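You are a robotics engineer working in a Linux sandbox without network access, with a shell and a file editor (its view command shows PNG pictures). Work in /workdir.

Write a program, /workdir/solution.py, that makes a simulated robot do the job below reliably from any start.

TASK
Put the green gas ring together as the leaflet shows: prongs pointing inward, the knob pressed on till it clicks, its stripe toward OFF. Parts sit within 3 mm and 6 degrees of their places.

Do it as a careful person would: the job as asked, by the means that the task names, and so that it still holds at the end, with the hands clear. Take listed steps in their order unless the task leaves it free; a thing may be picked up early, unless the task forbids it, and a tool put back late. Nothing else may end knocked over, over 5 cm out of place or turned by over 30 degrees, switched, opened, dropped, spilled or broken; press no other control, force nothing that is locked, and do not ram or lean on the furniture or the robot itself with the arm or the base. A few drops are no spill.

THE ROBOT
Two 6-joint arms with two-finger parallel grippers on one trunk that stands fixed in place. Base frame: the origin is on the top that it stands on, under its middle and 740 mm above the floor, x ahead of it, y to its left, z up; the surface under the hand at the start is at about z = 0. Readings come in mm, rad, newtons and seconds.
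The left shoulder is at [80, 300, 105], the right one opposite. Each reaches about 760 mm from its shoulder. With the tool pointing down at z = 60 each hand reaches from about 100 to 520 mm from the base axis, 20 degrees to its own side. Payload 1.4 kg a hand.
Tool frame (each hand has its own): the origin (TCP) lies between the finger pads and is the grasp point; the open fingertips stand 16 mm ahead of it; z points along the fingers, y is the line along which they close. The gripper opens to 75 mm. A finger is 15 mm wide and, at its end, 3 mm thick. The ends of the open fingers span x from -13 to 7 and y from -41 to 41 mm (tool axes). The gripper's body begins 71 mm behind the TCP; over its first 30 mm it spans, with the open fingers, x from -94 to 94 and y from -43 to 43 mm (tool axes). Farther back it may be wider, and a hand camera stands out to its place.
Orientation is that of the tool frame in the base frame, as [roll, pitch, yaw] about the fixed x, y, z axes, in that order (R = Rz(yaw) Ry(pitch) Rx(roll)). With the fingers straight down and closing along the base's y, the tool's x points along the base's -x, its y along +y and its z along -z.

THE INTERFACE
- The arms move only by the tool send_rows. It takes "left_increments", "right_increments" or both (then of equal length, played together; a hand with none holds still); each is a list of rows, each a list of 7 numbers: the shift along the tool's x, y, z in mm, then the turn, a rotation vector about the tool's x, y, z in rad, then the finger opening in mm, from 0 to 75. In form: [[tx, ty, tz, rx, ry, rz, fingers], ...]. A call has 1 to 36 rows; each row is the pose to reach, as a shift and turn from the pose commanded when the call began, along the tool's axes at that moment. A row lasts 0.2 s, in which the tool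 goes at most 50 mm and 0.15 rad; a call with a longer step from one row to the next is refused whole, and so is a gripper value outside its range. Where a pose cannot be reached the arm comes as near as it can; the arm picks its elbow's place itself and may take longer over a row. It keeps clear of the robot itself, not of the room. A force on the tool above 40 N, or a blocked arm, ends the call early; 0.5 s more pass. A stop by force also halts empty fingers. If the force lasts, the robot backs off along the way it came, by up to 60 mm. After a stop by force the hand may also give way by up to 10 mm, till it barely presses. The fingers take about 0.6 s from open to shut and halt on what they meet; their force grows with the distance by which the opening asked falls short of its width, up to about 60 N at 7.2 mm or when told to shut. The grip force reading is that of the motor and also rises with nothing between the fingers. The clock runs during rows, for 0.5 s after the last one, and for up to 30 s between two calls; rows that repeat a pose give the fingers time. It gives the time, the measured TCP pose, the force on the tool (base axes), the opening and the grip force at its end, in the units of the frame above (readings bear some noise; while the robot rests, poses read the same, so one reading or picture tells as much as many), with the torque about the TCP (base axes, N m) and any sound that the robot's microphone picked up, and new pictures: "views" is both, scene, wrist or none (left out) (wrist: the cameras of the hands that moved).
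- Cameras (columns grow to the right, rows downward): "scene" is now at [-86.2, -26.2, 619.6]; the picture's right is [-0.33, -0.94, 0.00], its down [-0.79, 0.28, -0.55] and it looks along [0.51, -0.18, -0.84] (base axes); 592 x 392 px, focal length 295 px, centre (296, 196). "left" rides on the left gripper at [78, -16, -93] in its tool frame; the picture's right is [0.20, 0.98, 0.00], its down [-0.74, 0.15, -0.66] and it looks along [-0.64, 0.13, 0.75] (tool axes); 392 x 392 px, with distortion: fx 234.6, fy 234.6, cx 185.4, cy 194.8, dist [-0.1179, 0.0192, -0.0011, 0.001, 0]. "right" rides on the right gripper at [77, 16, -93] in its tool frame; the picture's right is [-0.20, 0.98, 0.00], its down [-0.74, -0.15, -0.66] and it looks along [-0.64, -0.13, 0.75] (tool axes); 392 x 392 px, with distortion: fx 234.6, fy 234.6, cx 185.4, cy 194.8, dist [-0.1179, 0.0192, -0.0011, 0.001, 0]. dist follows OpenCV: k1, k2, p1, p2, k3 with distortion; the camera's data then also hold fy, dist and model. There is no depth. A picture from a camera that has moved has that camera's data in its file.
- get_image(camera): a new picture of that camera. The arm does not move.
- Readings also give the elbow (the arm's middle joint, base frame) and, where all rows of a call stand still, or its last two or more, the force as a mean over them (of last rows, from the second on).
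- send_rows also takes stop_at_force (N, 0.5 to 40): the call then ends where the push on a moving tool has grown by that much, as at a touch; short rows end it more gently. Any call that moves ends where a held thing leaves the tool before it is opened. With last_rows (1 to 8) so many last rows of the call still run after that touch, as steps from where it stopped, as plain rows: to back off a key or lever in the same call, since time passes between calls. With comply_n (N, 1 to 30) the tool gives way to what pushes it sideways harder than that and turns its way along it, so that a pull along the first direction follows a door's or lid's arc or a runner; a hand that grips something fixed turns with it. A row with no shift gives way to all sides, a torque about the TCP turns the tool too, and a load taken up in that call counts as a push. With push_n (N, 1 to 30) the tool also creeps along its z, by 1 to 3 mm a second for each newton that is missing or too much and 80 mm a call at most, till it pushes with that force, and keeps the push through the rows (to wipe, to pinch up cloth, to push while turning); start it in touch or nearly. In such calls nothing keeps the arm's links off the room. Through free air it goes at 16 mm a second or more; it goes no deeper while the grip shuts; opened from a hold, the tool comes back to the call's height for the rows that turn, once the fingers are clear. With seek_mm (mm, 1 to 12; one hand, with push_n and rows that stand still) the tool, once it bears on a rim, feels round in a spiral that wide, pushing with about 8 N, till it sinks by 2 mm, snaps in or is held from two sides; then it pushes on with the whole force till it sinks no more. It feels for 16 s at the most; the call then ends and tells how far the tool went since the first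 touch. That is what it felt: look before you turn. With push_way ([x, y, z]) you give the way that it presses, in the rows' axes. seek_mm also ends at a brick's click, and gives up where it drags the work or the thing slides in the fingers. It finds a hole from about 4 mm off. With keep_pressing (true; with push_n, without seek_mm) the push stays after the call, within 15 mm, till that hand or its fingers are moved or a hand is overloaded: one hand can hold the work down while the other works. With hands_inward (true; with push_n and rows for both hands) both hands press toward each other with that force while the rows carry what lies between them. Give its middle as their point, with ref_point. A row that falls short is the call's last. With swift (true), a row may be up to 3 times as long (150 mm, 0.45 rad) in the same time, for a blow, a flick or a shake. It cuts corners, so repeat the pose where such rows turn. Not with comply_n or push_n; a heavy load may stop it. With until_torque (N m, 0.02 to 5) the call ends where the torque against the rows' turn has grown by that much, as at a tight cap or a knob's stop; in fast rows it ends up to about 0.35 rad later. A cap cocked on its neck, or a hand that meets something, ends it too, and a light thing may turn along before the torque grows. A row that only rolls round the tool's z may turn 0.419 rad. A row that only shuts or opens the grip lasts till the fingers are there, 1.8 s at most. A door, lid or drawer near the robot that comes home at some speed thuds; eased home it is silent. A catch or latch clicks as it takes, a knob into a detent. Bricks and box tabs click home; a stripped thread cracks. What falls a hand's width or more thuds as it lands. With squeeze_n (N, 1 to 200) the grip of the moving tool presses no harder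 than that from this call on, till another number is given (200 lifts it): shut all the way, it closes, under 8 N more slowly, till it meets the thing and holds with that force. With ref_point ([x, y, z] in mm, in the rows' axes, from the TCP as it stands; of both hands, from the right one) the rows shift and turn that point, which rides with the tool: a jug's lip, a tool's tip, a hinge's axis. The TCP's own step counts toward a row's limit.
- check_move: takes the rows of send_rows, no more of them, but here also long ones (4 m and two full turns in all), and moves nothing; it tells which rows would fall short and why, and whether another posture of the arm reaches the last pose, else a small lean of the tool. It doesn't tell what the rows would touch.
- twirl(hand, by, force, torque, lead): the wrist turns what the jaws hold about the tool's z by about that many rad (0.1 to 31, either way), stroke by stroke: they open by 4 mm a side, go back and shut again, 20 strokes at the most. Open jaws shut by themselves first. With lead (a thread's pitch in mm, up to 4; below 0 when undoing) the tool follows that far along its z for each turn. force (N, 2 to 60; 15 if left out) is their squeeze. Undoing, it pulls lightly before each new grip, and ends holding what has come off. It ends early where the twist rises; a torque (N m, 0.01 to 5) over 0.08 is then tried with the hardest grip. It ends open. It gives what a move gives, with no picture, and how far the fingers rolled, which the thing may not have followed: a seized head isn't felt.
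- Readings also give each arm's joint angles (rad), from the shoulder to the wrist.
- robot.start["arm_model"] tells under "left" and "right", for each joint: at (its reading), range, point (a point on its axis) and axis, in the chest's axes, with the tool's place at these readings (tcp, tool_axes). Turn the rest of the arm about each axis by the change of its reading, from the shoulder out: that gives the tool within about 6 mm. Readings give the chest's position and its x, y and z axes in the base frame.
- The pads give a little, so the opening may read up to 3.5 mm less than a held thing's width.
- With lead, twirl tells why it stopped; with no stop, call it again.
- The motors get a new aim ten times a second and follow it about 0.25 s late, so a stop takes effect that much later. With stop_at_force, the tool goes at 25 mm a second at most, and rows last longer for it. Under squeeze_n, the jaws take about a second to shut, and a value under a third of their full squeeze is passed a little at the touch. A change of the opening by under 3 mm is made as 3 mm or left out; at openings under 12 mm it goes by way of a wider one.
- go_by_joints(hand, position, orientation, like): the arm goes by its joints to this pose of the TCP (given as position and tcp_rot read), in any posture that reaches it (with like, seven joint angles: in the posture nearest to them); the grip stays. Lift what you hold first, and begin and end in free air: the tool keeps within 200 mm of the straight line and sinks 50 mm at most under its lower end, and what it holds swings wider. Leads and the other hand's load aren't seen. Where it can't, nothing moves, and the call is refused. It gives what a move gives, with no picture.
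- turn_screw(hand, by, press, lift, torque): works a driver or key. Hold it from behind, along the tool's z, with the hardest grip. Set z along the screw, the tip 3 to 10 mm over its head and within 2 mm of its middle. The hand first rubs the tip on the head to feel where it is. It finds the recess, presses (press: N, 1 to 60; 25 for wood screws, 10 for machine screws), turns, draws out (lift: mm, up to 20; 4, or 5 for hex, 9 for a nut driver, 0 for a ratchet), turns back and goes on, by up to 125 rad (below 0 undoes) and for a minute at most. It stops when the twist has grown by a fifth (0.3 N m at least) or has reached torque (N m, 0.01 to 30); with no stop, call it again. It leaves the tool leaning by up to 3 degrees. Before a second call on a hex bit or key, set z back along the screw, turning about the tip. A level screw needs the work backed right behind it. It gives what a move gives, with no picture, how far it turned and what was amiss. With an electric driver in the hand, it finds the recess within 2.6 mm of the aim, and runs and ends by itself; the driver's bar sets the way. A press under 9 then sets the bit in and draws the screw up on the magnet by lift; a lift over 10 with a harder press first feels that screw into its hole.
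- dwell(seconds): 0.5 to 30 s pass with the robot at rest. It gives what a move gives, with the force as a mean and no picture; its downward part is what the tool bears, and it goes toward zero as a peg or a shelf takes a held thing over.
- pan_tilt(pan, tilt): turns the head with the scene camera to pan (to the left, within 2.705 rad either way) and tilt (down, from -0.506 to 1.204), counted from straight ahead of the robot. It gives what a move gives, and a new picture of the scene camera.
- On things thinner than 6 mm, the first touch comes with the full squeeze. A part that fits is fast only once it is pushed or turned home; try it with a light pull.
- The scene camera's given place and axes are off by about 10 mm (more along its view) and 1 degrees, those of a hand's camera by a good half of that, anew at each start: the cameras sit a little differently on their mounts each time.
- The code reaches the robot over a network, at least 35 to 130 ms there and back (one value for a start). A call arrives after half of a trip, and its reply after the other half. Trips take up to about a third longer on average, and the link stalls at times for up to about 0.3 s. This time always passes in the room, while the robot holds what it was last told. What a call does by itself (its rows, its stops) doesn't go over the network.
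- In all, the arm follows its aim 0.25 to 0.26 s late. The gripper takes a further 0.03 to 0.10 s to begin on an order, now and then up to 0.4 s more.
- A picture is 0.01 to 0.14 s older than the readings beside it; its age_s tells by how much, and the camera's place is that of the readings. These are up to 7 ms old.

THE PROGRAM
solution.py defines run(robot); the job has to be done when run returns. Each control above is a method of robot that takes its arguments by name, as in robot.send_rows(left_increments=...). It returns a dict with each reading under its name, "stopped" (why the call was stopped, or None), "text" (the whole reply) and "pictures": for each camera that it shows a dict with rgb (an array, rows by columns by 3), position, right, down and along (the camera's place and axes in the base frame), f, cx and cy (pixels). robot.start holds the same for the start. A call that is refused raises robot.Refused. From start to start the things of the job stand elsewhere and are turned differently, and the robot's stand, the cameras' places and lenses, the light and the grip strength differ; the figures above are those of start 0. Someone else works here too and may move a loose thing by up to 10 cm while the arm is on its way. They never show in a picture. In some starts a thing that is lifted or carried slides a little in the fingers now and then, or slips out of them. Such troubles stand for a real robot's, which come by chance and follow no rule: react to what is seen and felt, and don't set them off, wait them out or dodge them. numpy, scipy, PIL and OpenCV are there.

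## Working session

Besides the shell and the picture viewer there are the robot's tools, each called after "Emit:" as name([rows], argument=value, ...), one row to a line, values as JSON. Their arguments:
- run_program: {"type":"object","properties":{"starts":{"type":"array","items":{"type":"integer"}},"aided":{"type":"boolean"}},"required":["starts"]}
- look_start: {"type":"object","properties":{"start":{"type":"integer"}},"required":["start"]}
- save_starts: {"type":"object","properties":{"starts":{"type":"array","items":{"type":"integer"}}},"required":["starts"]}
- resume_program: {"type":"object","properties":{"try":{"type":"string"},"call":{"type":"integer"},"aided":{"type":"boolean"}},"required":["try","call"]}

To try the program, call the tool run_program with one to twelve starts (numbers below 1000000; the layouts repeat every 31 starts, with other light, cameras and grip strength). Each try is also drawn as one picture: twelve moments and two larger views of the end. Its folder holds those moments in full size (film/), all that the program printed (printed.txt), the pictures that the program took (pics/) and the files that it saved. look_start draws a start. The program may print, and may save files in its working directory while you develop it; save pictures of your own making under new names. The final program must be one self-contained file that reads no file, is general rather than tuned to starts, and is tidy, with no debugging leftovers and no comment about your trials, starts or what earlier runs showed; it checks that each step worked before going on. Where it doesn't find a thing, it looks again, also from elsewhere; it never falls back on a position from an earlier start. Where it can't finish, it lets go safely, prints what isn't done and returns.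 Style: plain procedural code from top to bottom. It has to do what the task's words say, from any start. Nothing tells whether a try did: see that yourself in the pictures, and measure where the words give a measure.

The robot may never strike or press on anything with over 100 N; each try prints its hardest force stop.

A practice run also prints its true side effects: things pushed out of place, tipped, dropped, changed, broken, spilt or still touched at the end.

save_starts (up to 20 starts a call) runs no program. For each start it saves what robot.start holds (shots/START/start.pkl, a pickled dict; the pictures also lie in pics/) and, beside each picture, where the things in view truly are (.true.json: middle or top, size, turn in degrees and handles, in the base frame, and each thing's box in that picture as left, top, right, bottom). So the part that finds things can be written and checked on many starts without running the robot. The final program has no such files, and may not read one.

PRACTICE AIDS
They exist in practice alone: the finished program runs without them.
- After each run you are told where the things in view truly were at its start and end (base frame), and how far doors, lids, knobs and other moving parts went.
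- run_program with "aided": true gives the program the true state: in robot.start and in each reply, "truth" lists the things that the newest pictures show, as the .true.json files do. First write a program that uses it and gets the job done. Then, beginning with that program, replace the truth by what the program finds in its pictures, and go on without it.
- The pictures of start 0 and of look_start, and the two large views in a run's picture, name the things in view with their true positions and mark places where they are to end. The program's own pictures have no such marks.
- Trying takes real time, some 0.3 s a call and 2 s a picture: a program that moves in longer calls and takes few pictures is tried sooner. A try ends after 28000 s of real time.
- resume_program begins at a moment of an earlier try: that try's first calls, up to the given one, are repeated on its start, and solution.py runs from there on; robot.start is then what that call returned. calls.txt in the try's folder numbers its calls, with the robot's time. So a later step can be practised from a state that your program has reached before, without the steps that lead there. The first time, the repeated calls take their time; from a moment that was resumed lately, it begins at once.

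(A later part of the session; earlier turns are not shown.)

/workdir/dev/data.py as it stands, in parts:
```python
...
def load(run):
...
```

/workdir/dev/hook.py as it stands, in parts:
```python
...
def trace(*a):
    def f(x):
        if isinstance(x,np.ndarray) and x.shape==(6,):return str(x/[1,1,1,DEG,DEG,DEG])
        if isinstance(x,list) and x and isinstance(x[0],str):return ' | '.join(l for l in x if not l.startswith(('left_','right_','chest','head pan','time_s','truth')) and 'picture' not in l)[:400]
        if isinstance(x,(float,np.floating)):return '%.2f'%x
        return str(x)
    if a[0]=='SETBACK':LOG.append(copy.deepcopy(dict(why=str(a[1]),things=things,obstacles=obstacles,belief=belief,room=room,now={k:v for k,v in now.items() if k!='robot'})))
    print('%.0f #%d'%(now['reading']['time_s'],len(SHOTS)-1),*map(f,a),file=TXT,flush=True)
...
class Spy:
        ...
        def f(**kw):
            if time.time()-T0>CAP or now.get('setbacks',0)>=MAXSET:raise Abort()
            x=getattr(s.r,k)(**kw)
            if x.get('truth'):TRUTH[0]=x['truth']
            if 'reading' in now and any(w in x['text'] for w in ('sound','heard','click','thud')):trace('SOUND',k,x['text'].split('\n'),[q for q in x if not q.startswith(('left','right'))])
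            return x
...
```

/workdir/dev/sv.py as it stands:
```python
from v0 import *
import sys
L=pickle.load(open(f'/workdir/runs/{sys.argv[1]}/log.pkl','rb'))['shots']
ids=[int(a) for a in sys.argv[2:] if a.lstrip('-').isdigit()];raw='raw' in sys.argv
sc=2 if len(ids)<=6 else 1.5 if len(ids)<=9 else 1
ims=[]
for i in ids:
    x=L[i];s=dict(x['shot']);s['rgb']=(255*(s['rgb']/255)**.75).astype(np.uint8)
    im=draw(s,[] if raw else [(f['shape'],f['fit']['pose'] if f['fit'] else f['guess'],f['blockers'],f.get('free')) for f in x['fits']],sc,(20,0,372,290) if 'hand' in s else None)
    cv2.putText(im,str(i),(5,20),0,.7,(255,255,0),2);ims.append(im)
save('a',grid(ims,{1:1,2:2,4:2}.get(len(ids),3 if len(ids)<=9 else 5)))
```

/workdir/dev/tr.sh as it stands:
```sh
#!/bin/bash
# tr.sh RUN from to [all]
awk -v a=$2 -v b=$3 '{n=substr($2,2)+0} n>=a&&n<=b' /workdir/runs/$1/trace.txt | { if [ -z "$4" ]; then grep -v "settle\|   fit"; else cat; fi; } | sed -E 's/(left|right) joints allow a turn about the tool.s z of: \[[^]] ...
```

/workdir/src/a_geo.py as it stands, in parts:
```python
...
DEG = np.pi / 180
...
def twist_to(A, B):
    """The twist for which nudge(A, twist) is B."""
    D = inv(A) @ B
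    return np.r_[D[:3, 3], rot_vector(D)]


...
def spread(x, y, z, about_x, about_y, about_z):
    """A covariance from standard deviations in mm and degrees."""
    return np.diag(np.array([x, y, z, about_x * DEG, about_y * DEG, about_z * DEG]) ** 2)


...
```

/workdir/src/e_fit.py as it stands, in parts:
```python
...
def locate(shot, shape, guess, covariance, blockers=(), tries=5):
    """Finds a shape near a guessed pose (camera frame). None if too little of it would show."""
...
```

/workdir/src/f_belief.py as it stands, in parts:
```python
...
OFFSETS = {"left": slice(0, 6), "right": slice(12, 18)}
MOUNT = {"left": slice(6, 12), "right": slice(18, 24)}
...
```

```bash
cd /workdir/dev; cat > q45.py <<'EOF'
import glob,re
import numpy as np
n=0;rows=[]
for d in sorted(glob.glob('/workdir/runs/02[3-9]*')+glob.glob('/workdir/runs/03*')):
    try:L=open(d+'/trace.txt').read().split('\n')
    except:continue
    leg=None;first=None;tr=None;done=False
    for l in L:
        w=l.split()
        if len(w)<3:continue
        if w[2]=='LEG':leg=l if w[3]=='prong' else None;first=None;done=False;felt=None
        if not leg:continue
        if w[2]=='true':
            v=[np.array(x.split(),float) for x in re.findall(r'\[(.*?)\]',l)];t=l.split(']')[-1].split();tr=(v[0],v[1],float(t[0]))
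            if first is None:first=tr
        if w[2]=='align' and not done and tr:
            v=np.array(re.findall(r'\[(.*?)\]',l)[-1].split(),float)
            if abs(v[2]-19.5)<5 and np.hypot(v[3],v[4])<1.5:
                done=True;n+=1
                if tr[2]>=3 or abs(tr[1][2]-first[1][2])>3.5:print(d[-12:],w[1],' '.join(leg.split()[5:9]),'first tilt',first[2],'dz',first[1][2],'-> tilt',tr[2],'dz',tr[1][2],'in tool',first[0],tr[0])
print(n)
EOF
python3 q45.py
```

```text
/026_start32 #64 left 7.05 0 6 first tilt 1.0 dz -17.9 -> tilt 1.0 dz -2.8 in tool [-30.  -12.7  46.3] [-1.6 -5.2 46.4]
/026_start48 #154 right 7.64 8 6 first tilt 0.0 dz 0.4 -> tilt 3.0 dz -2.4 in tool [23.5  1.8 25.9] [19.6 -0.6 27.9]
/026_start48 #184 right 9.72 8 6 first tilt 1.0 dz 0.3 -> tilt 3.0 dz -1.5 in tool [23.   1.8 25.4] [20.1 -0.2 26.1]
/026_start70 #62 right 7.19 23 6 first tilt 1.0 dz 1.0 -> tilt 1.0 dz -10.1 in tool [-11.9   0.1  36.5] [-9.4 -1.6 45.5]
/026_start70 #123 right 7.21 23 6 first tilt 0.0 dz -15.5 -> tilt 1.0 dz -2.4 in tool [-4.  -2.3 51. ] [-2.3 -3.3 54.6]
/027_start14 #68 left 7.32 8 7 first tilt 2.0 dz 2.1 -> tilt 0.0 dz -2.9 in tool [-14.2  -1.   13. ] [-19.7  -5.3  16.4]
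s/027_start2 #73 right 7.09 16 7 first tilt 2.0 dz 2.0 -> tilt 1.0 dz -3.0 in tool [-23.7  -0.3  18.5] [-21.3  -4.6  20.3]
/027_start23 #77 left 7.53 23 7 first tilt 0.0 dz -1.0 -> tilt 7.0 dz -5.0 in tool [19.5 -3.4  7.6] [26.9 -0.3 12.8]
s/027_start5 #99 left 6.58 0 7 first tilt 1.0 dz 0.8 -> tilt 1.0 dz -3.1 in tool [-27.7   4.9  10.7] [-22.4   5.7  13.7]
/027_start70 #73 right 7.29 23 7 first tilt 2.0 dz 1.7 -> tilt 1.0 dz -3.8 in tool [-17.1   0.8  19.9] [-16.3  -1.8  24. ]
/027_start70 #94 right 7.30 23 7 first tilt 2.0 dz 1.1 -> tilt 0.0 dz -3.7 in tool [-16.7  -0.8  21.3] [-15.4  -1.1  24.1]
/027_start70 #122 right 6.73 23 7 first tilt 2.0 dz 0.0 -> tilt 1.0 dz -3.6 in tool [-15.9  -0.6  22.2] [-15.1  -0.7  24.9]
/027_start79 #106 right 10.88 46 6 first tilt 0.0 dz 1.2 -> tilt 0.0 dz -4.5 in tool [-7.9  4.2 45.4] [ 6.3  4.3 38.3]
028_start103 #87 left 6.68 8 7 first tilt 1.0 dz -1.4 -> tilt 3.0 dz 2.3 in tool [20.6 -3.2 10.4] [20.2  2.5  7.7]
028_start115 #101 right 10.27 -10 7 first tilt 1.0 dz 0.8 -> tilt 2.0 dz -6.4 in tool [-23.8   0.1   8.2] [-24.9   3.6  13.6]
/028_start97 #92 right 7.12 16 7 first tilt 29.0 dz -27.6 -> tilt 26.0 dz -9.1 in tool [-19.5  -3.5  48.5] [-19.   -6.3  48.4]
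/028_start97 #132 right 7.32 23 7 first tilt 72.0 dz -23.8 -> tilt 63.0 dz 13.0 in tool [-14.2  -3.9  46.5] [-16.7  -6.8  43.8]
/028_start97 #163 right 7.63 29 7 first tilt 72.0 dz -24.1 -> tilt 58.0 dz 10.8 in tool [-10.7  -6.5  48.8] [-14.5  -7.6  44. ]
/028_start97 #191 right 8.02 34 7 first tilt 72.0 dz -24.0 -> tilt 52.0 dz 13.3 in tool [-6.  -5.1 49. ] [-12.4  -9.1  43.7]
030_start134 #119 right 6.46 16 7 first tilt 1.0 dz 1.2 -> tilt 1.0 dz -2.6 in tool [-19.4   0.9  17.3] [-16.5   1.6  18.9]
030_start137 #91 left 7.23 0 7 first tilt 0.0 dz -3.3 -> tilt 4.0 dz -4.1 in tool [16.   5.  13.8] [22.9 -9.3 13.8]
030_start151 #100 right 6.33 16 7 first tilt 1.0 dz 1.6 -> tilt 0.0 dz -2.2 in tool [-18.6   4.1  17.5] [-19.3   0.7  19.7]
030_start154 #70 right 6.95 16 7 first tilt 2.0 dz 1.7 -> tilt 0.0 dz -2.6 in tool [-15.2 -11.5  17.4] [-10.8  -5.8  19.7]
031_start157 #70 right 2.05 16 7 first tilt 1.0 dz 1.1 -> tilt 0.0 dz -4.0 in tool [-23.6  -1.3  19.5] [-20.4  -5.8  22.1]
031_start157 #87 right 1.41 16 7 first tilt 1.0 dz 2.0 -> tilt 3.0 dz -3.6 in tool [-24.9  -0.9  18.6] [-18.3  -5.1  28.1]
031_start157 #118 right 1.41 16 7 first tilt 1.0 dz -0.0 -> tilt 0.0 dz -4.0 in tool [-22.4   0.3  20.5] [-19.4  -3.8  22.3]
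031_start159 #106 right 2.20 8 7 first tilt 1.0 dz 1.4 -> tilt 1.0 dz -2.4 in tool [-22.4  -4.7  14.9] [-20.6  -7.5  15.9]
031_start163 #69 right 2.29 23 7 first tilt 2.0 dz 2.3 -> tilt 0.0 dz -4.1 in tool [-17.    2.3  19.2] [-14.6   0.4  22.8]
031_start163 #79 left 2.50 16 7 first tilt 0.0 dz 2.1 -> tilt 0.0 dz -2.2 in tool [20.7  2.9  5.2] [18.4  1.   7.3]
031_start163 #88 right 2.30 23 7 first tilt 2.0 dz 0.7 -> tilt 1.0 dz -3.7 in tool [-15.2   0.9  21.1] [-14.9   0.7  25.1]
031_start163 #115 right 1.72 23 7 first tilt 2.0 dz 1.4 -> tilt 0.0 dz -3.9 in tool [-16.3  -0.   20.7] [-15.7   0.6  24.2]
031_start172 #93 right 2.60 8 7 first tilt 1.0 dz 1.6 -> tilt 5.0 dz -5.8 in tool [18.7  3.8 10.6] [20.8 -3.7 16.7]
031_start172 #112 right 5.87 46 6 first tilt 0.0 dz 1.2 -> tilt 3.0 dz -3.5 in tool [ 1.4 -3.9 39. ] [ 7.9 -0.8 44.9]
031_start172 #122 right 18.35 39 62 first tilt 1.0 dz -5.4 -> tilt 2.0 dz -0.3 in tool [16.9  0.3 35.8] [17.4 -0.4 34.1]
031_start173 #64 left 2.43 8 7 first tilt 1.0 dz -7.6 -> tilt 0.0 dz -1.0 in tool [-21.1  11.4  23.3] [-14.5   3.2  21.8]
031_start173 #76 left 2.01 0 7 first tilt 1.0 dz -2.7 -> tilt 9.0 dz -9.5 in tool [14.5 -3.4 14.1] [24.3  7.6 20.5]
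031_start173 #106 left 2.34 0 7 first tilt 7.0 dz -5.3 -> tilt 7.0 dz -5.0 in tool [17.2 -3.6 17.7] [17.  -3.5 17.8]
031_start173 #114 left 1.97 0 7 first tilt 6.0 dz 0.0 -> tilt 13.0 dz -0.7 in tool [17.1 -4.5 11.6] [26.6  7.7 15.9]
031_start173 #129 left 1.43 8 7 first tilt 18.0 dz -6.3 -> tilt 17.0 dz -6.4 in tool [32.7  6.3 12.7] [33.2  5.7 13.2]
031_start173 #143 left 1.44 8 7 first tilt 18.0 dz -6.7 -> tilt 17.0 dz -7.5 in tool [33.3  5.5 15.2] [33.8  6.1 16. ]
031_start173 #153 left 1.41 8 7 first tilt 17.0 dz -1.8 -> tilt 17.0 dz -4.7 in tool [33.2  7.3  9.7] [33.5  6.2 10.1]
031_start173 #165 left 1.43 8 7 first tilt 18.0 dz -5.2 -> tilt 19.0 dz -5.1 in tool [29.7  6.1 13.5] [30.3  6.6 13.3]
031_start176 #111 left 7.05 53 6 first tilt 0.0 dz -6.9 -> tilt 1.0 dz -2.8 in tool [15.7 -4.6 34.5] [11.7 -3.6 39.3]
031_start177 #73 right 4.67 -10 7 first tilt 1.0 dz 0.9 -> tilt 1.0 dz -2.7 in tool [-22.4   0.6   8.9] [-22.2   3.2  14.6]
031_start177 #89 right 6.06 -10 7 first tilt 1.0 dz 1.5 -> tilt 1.0 dz -2.3 in tool [-21.7   1.3   8.6] [-22.1  -1.5  20.1]
258
```

```bash
cd /workdir/dev; W=200 ./tr.sh 031_start175 14 30 all | grep -v settle | cut -c1-200 | head -60; python3 sv.py 031_start175 17 30 43 77 90 102
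```

```text
101 #14   leaflet [479.24 195.52]
101 #14 FIND rack
111 #15    fit 692 0.92 0.92 220 [-1.23  0.45 -0.57 -0.12 -0.12 -0.  ]
113 #16    fit 692 0.92 0.92 219 [-0.33 -0.1   0.55  0.   -0.03  0.06]
123 #17    fit 4160 0.27 0.25 293 [-26.34  20.26   7.13   1.84   0.74   0.16]
123 #17    fit 4160 0.40 0.39 296 [ 2.11  0.82  5.52  0.64 -0.73 -0.73]
123 #17    fit 4160 0.41 0.40 294 [ 0.49 -0.05  0.52 -0.03 -0.54  0.02]
123 #17 SETBACK lost sight of the stove
127 #17 FIND stove
164 #25   stove [74, 73, 76, 74, 73, 76, 66]
186 #26    fit 4160 0.63 0.62 294 [ 7.2  -1.57 -1.77  0.09  0.31 -0.11]
186 #26 FOUND stove st 301,174 le 479,196 ra 258,-20 kn 369,6 ca 80,-79 di 363,400 ri -15,225 he 160,392
186 #26 FIND dish
190 #27   spot dish dish 0.54
190 #27 FOUND dish [384. 384.] 0
190 #27 FIND ring
200 #28    fit 692 0.90 0.89 226 [ 0.18  0.06 -0.09  0.01 -0.    0.  ]
202 #29    fit 692 0.92 0.92 219 [-0.11 -0.04  0.1  -0.   -0.02  0.02]
211 #30    fit 4160 0.34 0.30 350 [-24.35  16.43  17.12   3.8    0.64   2.78]
211 #30    fit 4160 0.37 0.37 350 [-0.22  0.44  0.36  0.37 -0.54 -0.09]
211 #30 SETBACK lost sight of the stove
215 #30 FIND stove
```

View /workdir/v/a.png

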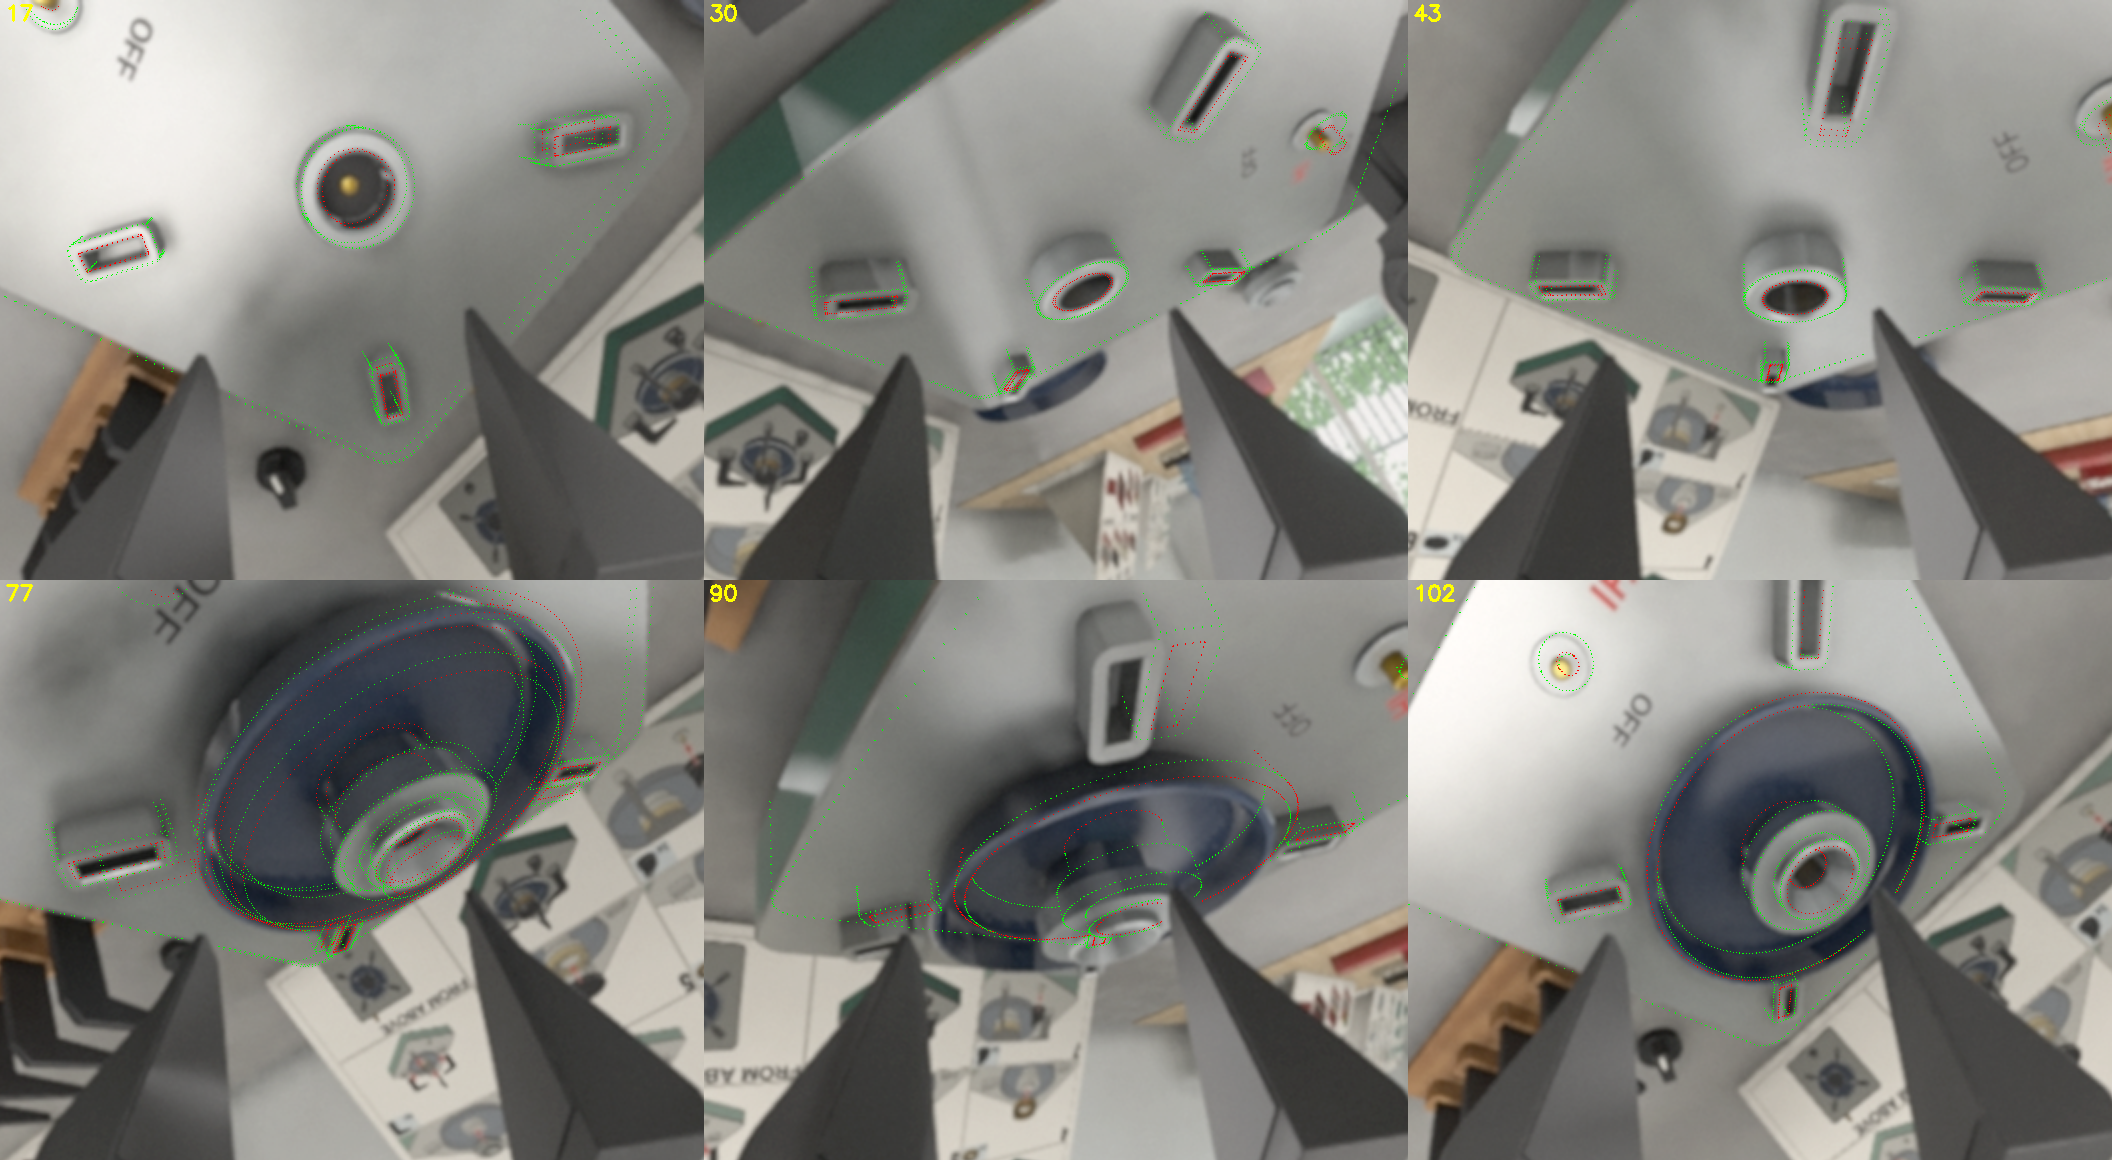

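```bash
cd /workdir/dev; cat > q46.py <<'EOF'
from v0 import *
import sys
P=pickle.load(open('/workdir/runs/031_start175/log.pkl','rb'))
for i in (17,30,43,77,90,102):
    x=P['shots'][i];f=x['fits'][0];s=dict(x['shot']);s['free']=np.unpackbits(f['free'])[:s['free'].size].reshape(s['free'].shape)>0
    g,C=f['guess'],f['cov'];print(i,'sd',np.sqrt(np.diag(C))/[1,1,1,DEG,DEG,DEG],[round(k['fit']['share'],2) for k in x['fits']])
    best=x['fits'][-1]['fit']
    for it in range(4):
        b=locate(s,f['shape'],best['pose'],spread(5,5,5,2.5,2.5,2.5),tries=12)
        if b['share']>best['share']:best=b
    t=twist_to(g,best['pose']);print('   best',round(best['share'],2),t/[1,1,1,DEG,DEG,DEG],'maha',np.sqrt(t@np.linalg.solve(C,t)))
    for k in (1,2,4,8):
        t0=time.time();b=locate(s,f['shape'],g,C*k,tries=8);print('     x',k,round(b['share'],2),'%.1fs'%(time.time()-t0),end='')
    print()
S=P['log'][-1];print(S['belief']['mean'][:24].reshape(4,6)/np.array([[DEG]*6,[1,1,1,DEG,DEG,DEG]]*2))
EOF
python3 q46.py; cat > q47.py <<'EOF'
from v0 import *
R=[]
for d in sorted(glob.glob('/workdir/runs/03[01]*')+glob.glob('/workdir/runs/02[78]*')):
    S=pickle.load(open(d+'/log.pkl','rb'))['log'][-1]
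    for h in S['now']['calibrated']:R.append(np.r_[S['belief']['mean'][OFFSETS[h]]/DEG,S['belief']['mean'][MOUNT[h]]/[1,1,1,DEG,DEG,DEG]])
R=np.array(R);print(len(R));print(R.mean(0));print(R.std(0));print(np.abs(R).max(0))
EOF
python3 q47.py
```

```text
17 sd [14.78 12.41  6.47  1.72  1.85  3.4 ] [np.float64(0.27), np.float64(0.4), np.float64(0.41)]
   best 0.52 [-22.28  23.87  15.41   5.62  -2.8    0.1 ] maha 6.4709628257536975
     x 1 0.27 0.2s     x 2 0.41 0.2s     x 4 0.29 0.2s     x 8 0.3 0.2s
30 sd [15.43 11.61  6.93  1.68  2.42  2.97] [np.float64(0.34), np.float64(0.37)]
   best 0.51 [-21.63  22.04  16.73   5.37  -2.79   0.44] maha 6.384202200199157
     x 1 0.34 0.2s     x 2 0.46 0.2s     x 4 0.48 0.2s     x 8 0.31 0.2s
43 sd [14.54 12.8   6.98  1.96  1.94  3.1 ] [np.float64(0.39), np.float64(0.43)]
   best 0.57 [-30.84  23.35  16.09   5.57  -1.3    0.17] maha 7.716332835383226
     x 1 0.39 0.3s     x 2 0.43 0.2s     x 4 0.46 0.2s     x 8 0.57 0.2s
77 sd [13.62 12.49  7.08  2.44  1.6   2.85] [np.float64(0.23), np.float64(0.3), np.float64(0.32)]
   best 0.37 [-31.66  26.15  15.17   5.5   -1.16  -0.5 ] maha 7.021516941874877
     x 1 0.24 0.5s     x 2 0.26 0.5s     x 4 0.2 0.5s     x 8 0.31 0.5s
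90 sd [3.21 2.37 2.3  0.44 0.64 0.46] [np.float64(0.13), np.float64(0.13)]
   best 0.4 [18.35 -6.12 11.49  2.21 -4.7   1.34] maha 9.145057234845272
     x 1 0.12 0.2s     x 2 0.17 0.4s     x 4 0.38 0.4s     x 8 0.4 0.4s
102 sd [3.67 3.26 2.12 0.47 0.52 0.62] [np.float64(0.31), np.float64(0.31)]
   best 0.5 [12.11  5.19  8.93  2.8  -4.3   1.63] maha 11.180328426062832
     x 1 0.35 0.3s     x 2 0.44 0.3s     x 4 0.49 0.2s     x 8 0.5 0.2s
[[ 0.39 -0.18 -1.04 -3.09  3.71 -0.87]
 [-5.18  4.12 -3.54  0.14  0.15 -0.19]
 [-4.52  0.78  0.21 -0.13  0.51 -6.64]
 [-0.6  -0.77 -0.88  0.16 -0.04 -0.16]]
86
[-0.11  0.3  -0.38  0.66  0.23 -0.13  0.16 -0.53 -0.41 -0.01  0.16 -0.01]
[1.28 0.35 0.36 1.66 1.56 2.32 3.55 3.29 7.53 0.36 0.32 0.34]
[ 3.89  1.36  1.29  4.05  3.96  5.63 10.96  7.9  18.07  1.22  1.09  0.86]
```

```bash
cd /workdir; ls; wc -l src/*.py; cp -r src dev/src_bak10
```

```text
dev
pics
runs
shots
solution.py
src
start0
tab.py
v
    94 src/a_geo.py
    56 src/b_arm.py
    68 src/c_mesh.py
    94 src/d_shapes.py
   240 src/e_fit.py
   103 src/f_belief.py
    98 src/g_room.py
   245 src/h_move.py
   250 src/j_plan.py
    87 src/k_a_prong.py
   371 src/k_hand.py
   407 src/l_find.py
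   174 src/m_run.py
  2287 total
```

```bash
cd /workdir/src; cat a_geo.py b_arm.py f_belief.py
```

```text
from contextlib import suppress
from functools import cache
from itertools import islice, product

import cv2
import numpy as np
from scipy.ndimage import gaussian_filter, map_coordinates, maximum_filter
from scipy.sparse.csgraph import dijkstra
from scipy.spatial.transform import Rotation

# ---------------------------------------------------------------------------
# Poses: 4 x 4 matrices, mm and rad
# ---------------------------------------------------------------------------

DEG = np.pi / 180
UP = np.array([0.0, 0.0, 1.0])


def rot(vector):
    return cv2.Rodrigues(np.array(vector, float))[0]


def rot_vector(R):
    return Rotation.from_matrix(R[:3, :3]).as_rotvec()


def pose(p=(0, 0, 0), R=np.eye(3)):
    T = np.eye(4)
    T[:3, :3], T[:3, 3] = R, p
    return T


def rx(a):
    return rot([a, 0, 0])


def ry(a):
    return rot([0, a, 0])


def rz(a):
    return rot([0, 0, a])


def inv(T):
    return pose(-T[:3, :3].T @ T[:3, 3], T[:3, :3].T)


def apply(T, points):
    return np.asarray(points, float) @ T[:3, :3].T + T[:3, 3]


def nudge(T, twist):
    """T shifted and turned along its own axes."""
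    return T @ pose(twist[:3], rot(twist[3:]))


def twist_to(A, B):
    """The twist for which nudge(A, twist) is B."""
    D = inv(A) @ B
    return np.r_[D[:3, 3], rot_vector(D)]


def adjoint(T):
    """Turns a twist about T's own frame into one about the frame that T is given in."""
    R = T[:3, :3]
    return np.block([[R, np.cross(T[:3, 3], R.T).T], [np.zeros((3, 3)), R]])


def spread(x, y, z, about_x, about_y, about_z):
    """A covariance from standard deviations in mm and degrees."""
    return np.diag(np.array([x, y, z, about_x * DEG, about_y * DEG, about_z * DEG]) ** 2)


def yaw_of(T):
    return np.arctan2(T[1, 0], T[0, 0])


def wrap(a):
    return (a + np.pi) % (2 * np.pi) - np.pi


def norm(v):
    return np.linalg.norm(v, axis=-1)


def unit(v):
    return v / (norm(v)[..., None] + 1e-12)


def bell(*deviations):
    return np.exp(-0.5 * sum(d * d for d in deviations))


# ---------------------------------------------------------------------------
# The arms
# ---------------------------------------------------------------------------

SIDE = {"left": 1, "right": -1}
UPPER_ARM, FOREARM, ELBOW_BEND, WRIST, HAND, CRANK = 264.0, 252.24, 0.2402, 74.0, 166.2, 44.0
LOWEST = np.array([-2.583, -1.535, 0.33, -1.535, 0.035, -2.059])
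HIGHEST = np.array([3.019, 2.059, 3.054, 1.535, 3.106, 2.059])
DOWN = np.diag([-1.0, 1.0, -1.0])


def other(hand):
    return "left" if hand == "right" else "right"


def foot(hand):
    return np.array([60.0, 300.0 * SIDE[hand], 105.0])


def links(hand, q):
    """The shoulder, elbow, wrist and roll joint, and the tool's pose."""
    s = SIDE[hand]
    A = rz(-s * q[0])
    shoulder = foot(hand) + 20 * A[:, 0]
    elbow = shoulder + UPPER_ARM * A @ ry(q[1]) @ UP
    wrist = elbow + FOREARM * A @ ry(q[1] + q[2] - ELBOW_BEND) @ UP
    R = A @ ry(q[1] + q[2] + q[3])
    roller = wrist + WRIST * R[:, 2]
    R = R @ rx(s * (np.pi / 2 - q[4])) @ rz(-s * q[5])
    return np.array([shoulder, elbow, wrist, roller]), pose(roller + R @ [CRANK, 0, HAND], R)


def forward(hand, q):
    return links(hand, q)[1]


def inverse(hand, T):
    """Joint angles for a tool pose; beyond the arm's length the elbow's angle falls below its range."""
    s = SIDE[hand]
    W = apply(T, [-CRANK, 0, -HAND]) - foot(hand)
    bearing = np.arctan2(W[1], W[0])
    M = rz(-bearing) @ T[:3, :3]
    pitch = np.arctan2(M[0, 2], M[2, 2]) % (2 * np.pi)
    r, z = norm(W[:2]) - 20 - WRIST * np.sin(pitch), W[2] - WRIST * np.cos(pitch)
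    c = (r * r + z * z - UPPER_ARM ** 2 - FOREARM ** 2) / (2 * UPPER_ARM * FOREARM)
    bend = np.arccos(np.clip(c, -1, 1))
    shoulder = np.arctan2(r, z) - np.arctan2(FOREARM * np.sin(bend), UPPER_ARM + FOREARM * np.cos(bend))
    return np.array([-s * bearing, shoulder, bend + ELBOW_BEND, pitch - shoulder - bend - ELBOW_BEND,
                     np.pi / 2 + s * np.arcsin(np.clip(M[1, 2], -1, 1)), -s * np.arctan2(M[1, 0], M[1, 1])])


def leeway(q):
    """How far the joints are from their limits, and the arm from its full length."""
    return min((q - LOWEST).min(), (HIGHEST - q).min(), 1.7 * (1 - np.cos((q[2] - ELBOW_BEND) / 2)))


# ---------------------------------------------------------------------------
# What the pictures have taught: one Kalman filter for the joints' offsets, the cameras'
# mounts, and the poses of the stove and of the loose thing that is being looked at
# ---------------------------------------------------------------------------

OFFSETS = {"left": slice(0, 6), "right": slice(12, 18)}
MOUNT = {"left": slice(6, 12), "right": slice(18, 24)}
SLOT = {"stove": slice(24, 30), "loose": slice(30, 36)}
DRAWN_MOUNT = {hand: pose([77.6, -16 * s, -93.4], rz(-11.71 * DEG * s) @ ry(-41.03 * DEG) @ rz(np.pi / 2))
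               for hand, s in SIDE.items()}
PICTURE_NOISE = spread(1.2, 1.0, 1.1, 0.28, 0.28, 0.28)

belief = {}


def begin_belief():
    arm = np.r_[np.array([1.3, 0.5, 0.5, 1.6, 1.6, 3.0]) * DEG, 3.5, 3.5, 7, [0.35 * DEG] * 3]
    belief.update(mean=np.zeros(36), covariance=np.diag(np.r_[arm, arm, np.ones(12)] ** 2))


def on_table(mm, degrees):
    return spread(mm, mm, 0.01, 0.001, 0.001, degrees)


def suppose(slot, T, covariance):
    """Forgets where a thing was and takes it to be about at T."""
    rows, P = SLOT[slot], belief["covariance"]
    belief["mean"][rows], belief[slot] = np.r_[T[:3, 3], 0, 0, 0], T[:3, :3]
    P[rows], P[:, rows] = 0, 0
    P[rows, rows] = covariance


def flat(x, y, yaw=0.0):
    return pose([x, y, 0], rz(yaw))


def place_of(slot, mean=None):
    state = (belief["mean"] if mean is None else mean)[SLOT[slot]]
    return pose(state[:3], rot(state[3:]) @ belief[slot])


def mount(hand, mean=None):
    return nudge(DRAWN_MOUNT[hand], (belief["mean"] if mean is None else mean)[MOUNT[hand]])


def true_tool(hand, q, mean=None):
    return forward(hand, q + (belief["mean"] if mean is None else mean)[OFFSETS[hand]])


def joints_for(hand, T):
    """The readings at which the tool truly is at T."""
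    return inverse(hand, T) - belief["mean"][OFFSETS[hand]]


def camera_of(shot, mean=None):
    return true_tool(shot["hand"], shot["joints"], mean) @ mount(shot["hand"], mean)


def sight(shot, shape, expected, noise, enough):
    """Fits a shape whose pose in the camera's frame is expected(mean), give or take the noise, and learns from it."""
    mean, P = belief["mean"], belief["covariance"]
    guess = expected(mean)
    H = np.array([twist_to(guess, expected(mean + 1e-4 * e)) / 1e-4 for e in np.eye(len(mean))]).T
    C = H @ P @ H.T + noise
    fit = locate(shot, shape, guess, C)
    while fit and fit["share"] < 0.55 and (again := locate(shot, shape, fit["pose"], C / 2, tries=10)):
        if again["share"] < fit["share"] + 0.06:
            break
        fit = again
    if fit is None or fit["merit"] < enough:
        return None
    belief["mean"] = mean + P @ H.T @ np.linalg.solve(C, twist_to(guess, fit["pose"]))
    gain = fit["information"] @ np.linalg.inv(np.eye(6) + C @ fit["information"])
    P = P - P @ H.T @ gain @ H @ P
    belief["covariance"] = (P + P.T) / 2
    return fit


def sight_fingers(shot):
    return sight(dict(shot, free=above_gripper()), fingers_shape(shot["opening"]),
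                 lambda mean: inv(mount(shot["hand"], mean)), spread(0.2, 0.2, 0.2, 0.05, 0.05, 0.05), 0.45)


def sight_standing(shot, slot, shape, enough):
    """Fits a thing that is at rest in the room."""
    def expected(mean):
        return inv(camera_of(shot, mean)) @ place_of(slot, mean)

    A = adjoint(inv(expected(belief["mean"])))
    return sight(shot, shape, expected, A @ PICTURE_NOISE @ A.T, enough)


def above_gripper():
    free = np.ones((392, 392), bool)
    free[292:] = False
    return free


def beside_fingers(shot):
    """The pixels of a hand's picture that the gripper leaves free."""
    return above_gripper() & ~covered(shot, fingers_shape(shot["opening"]), inv(mount(shot["hand"])))
```

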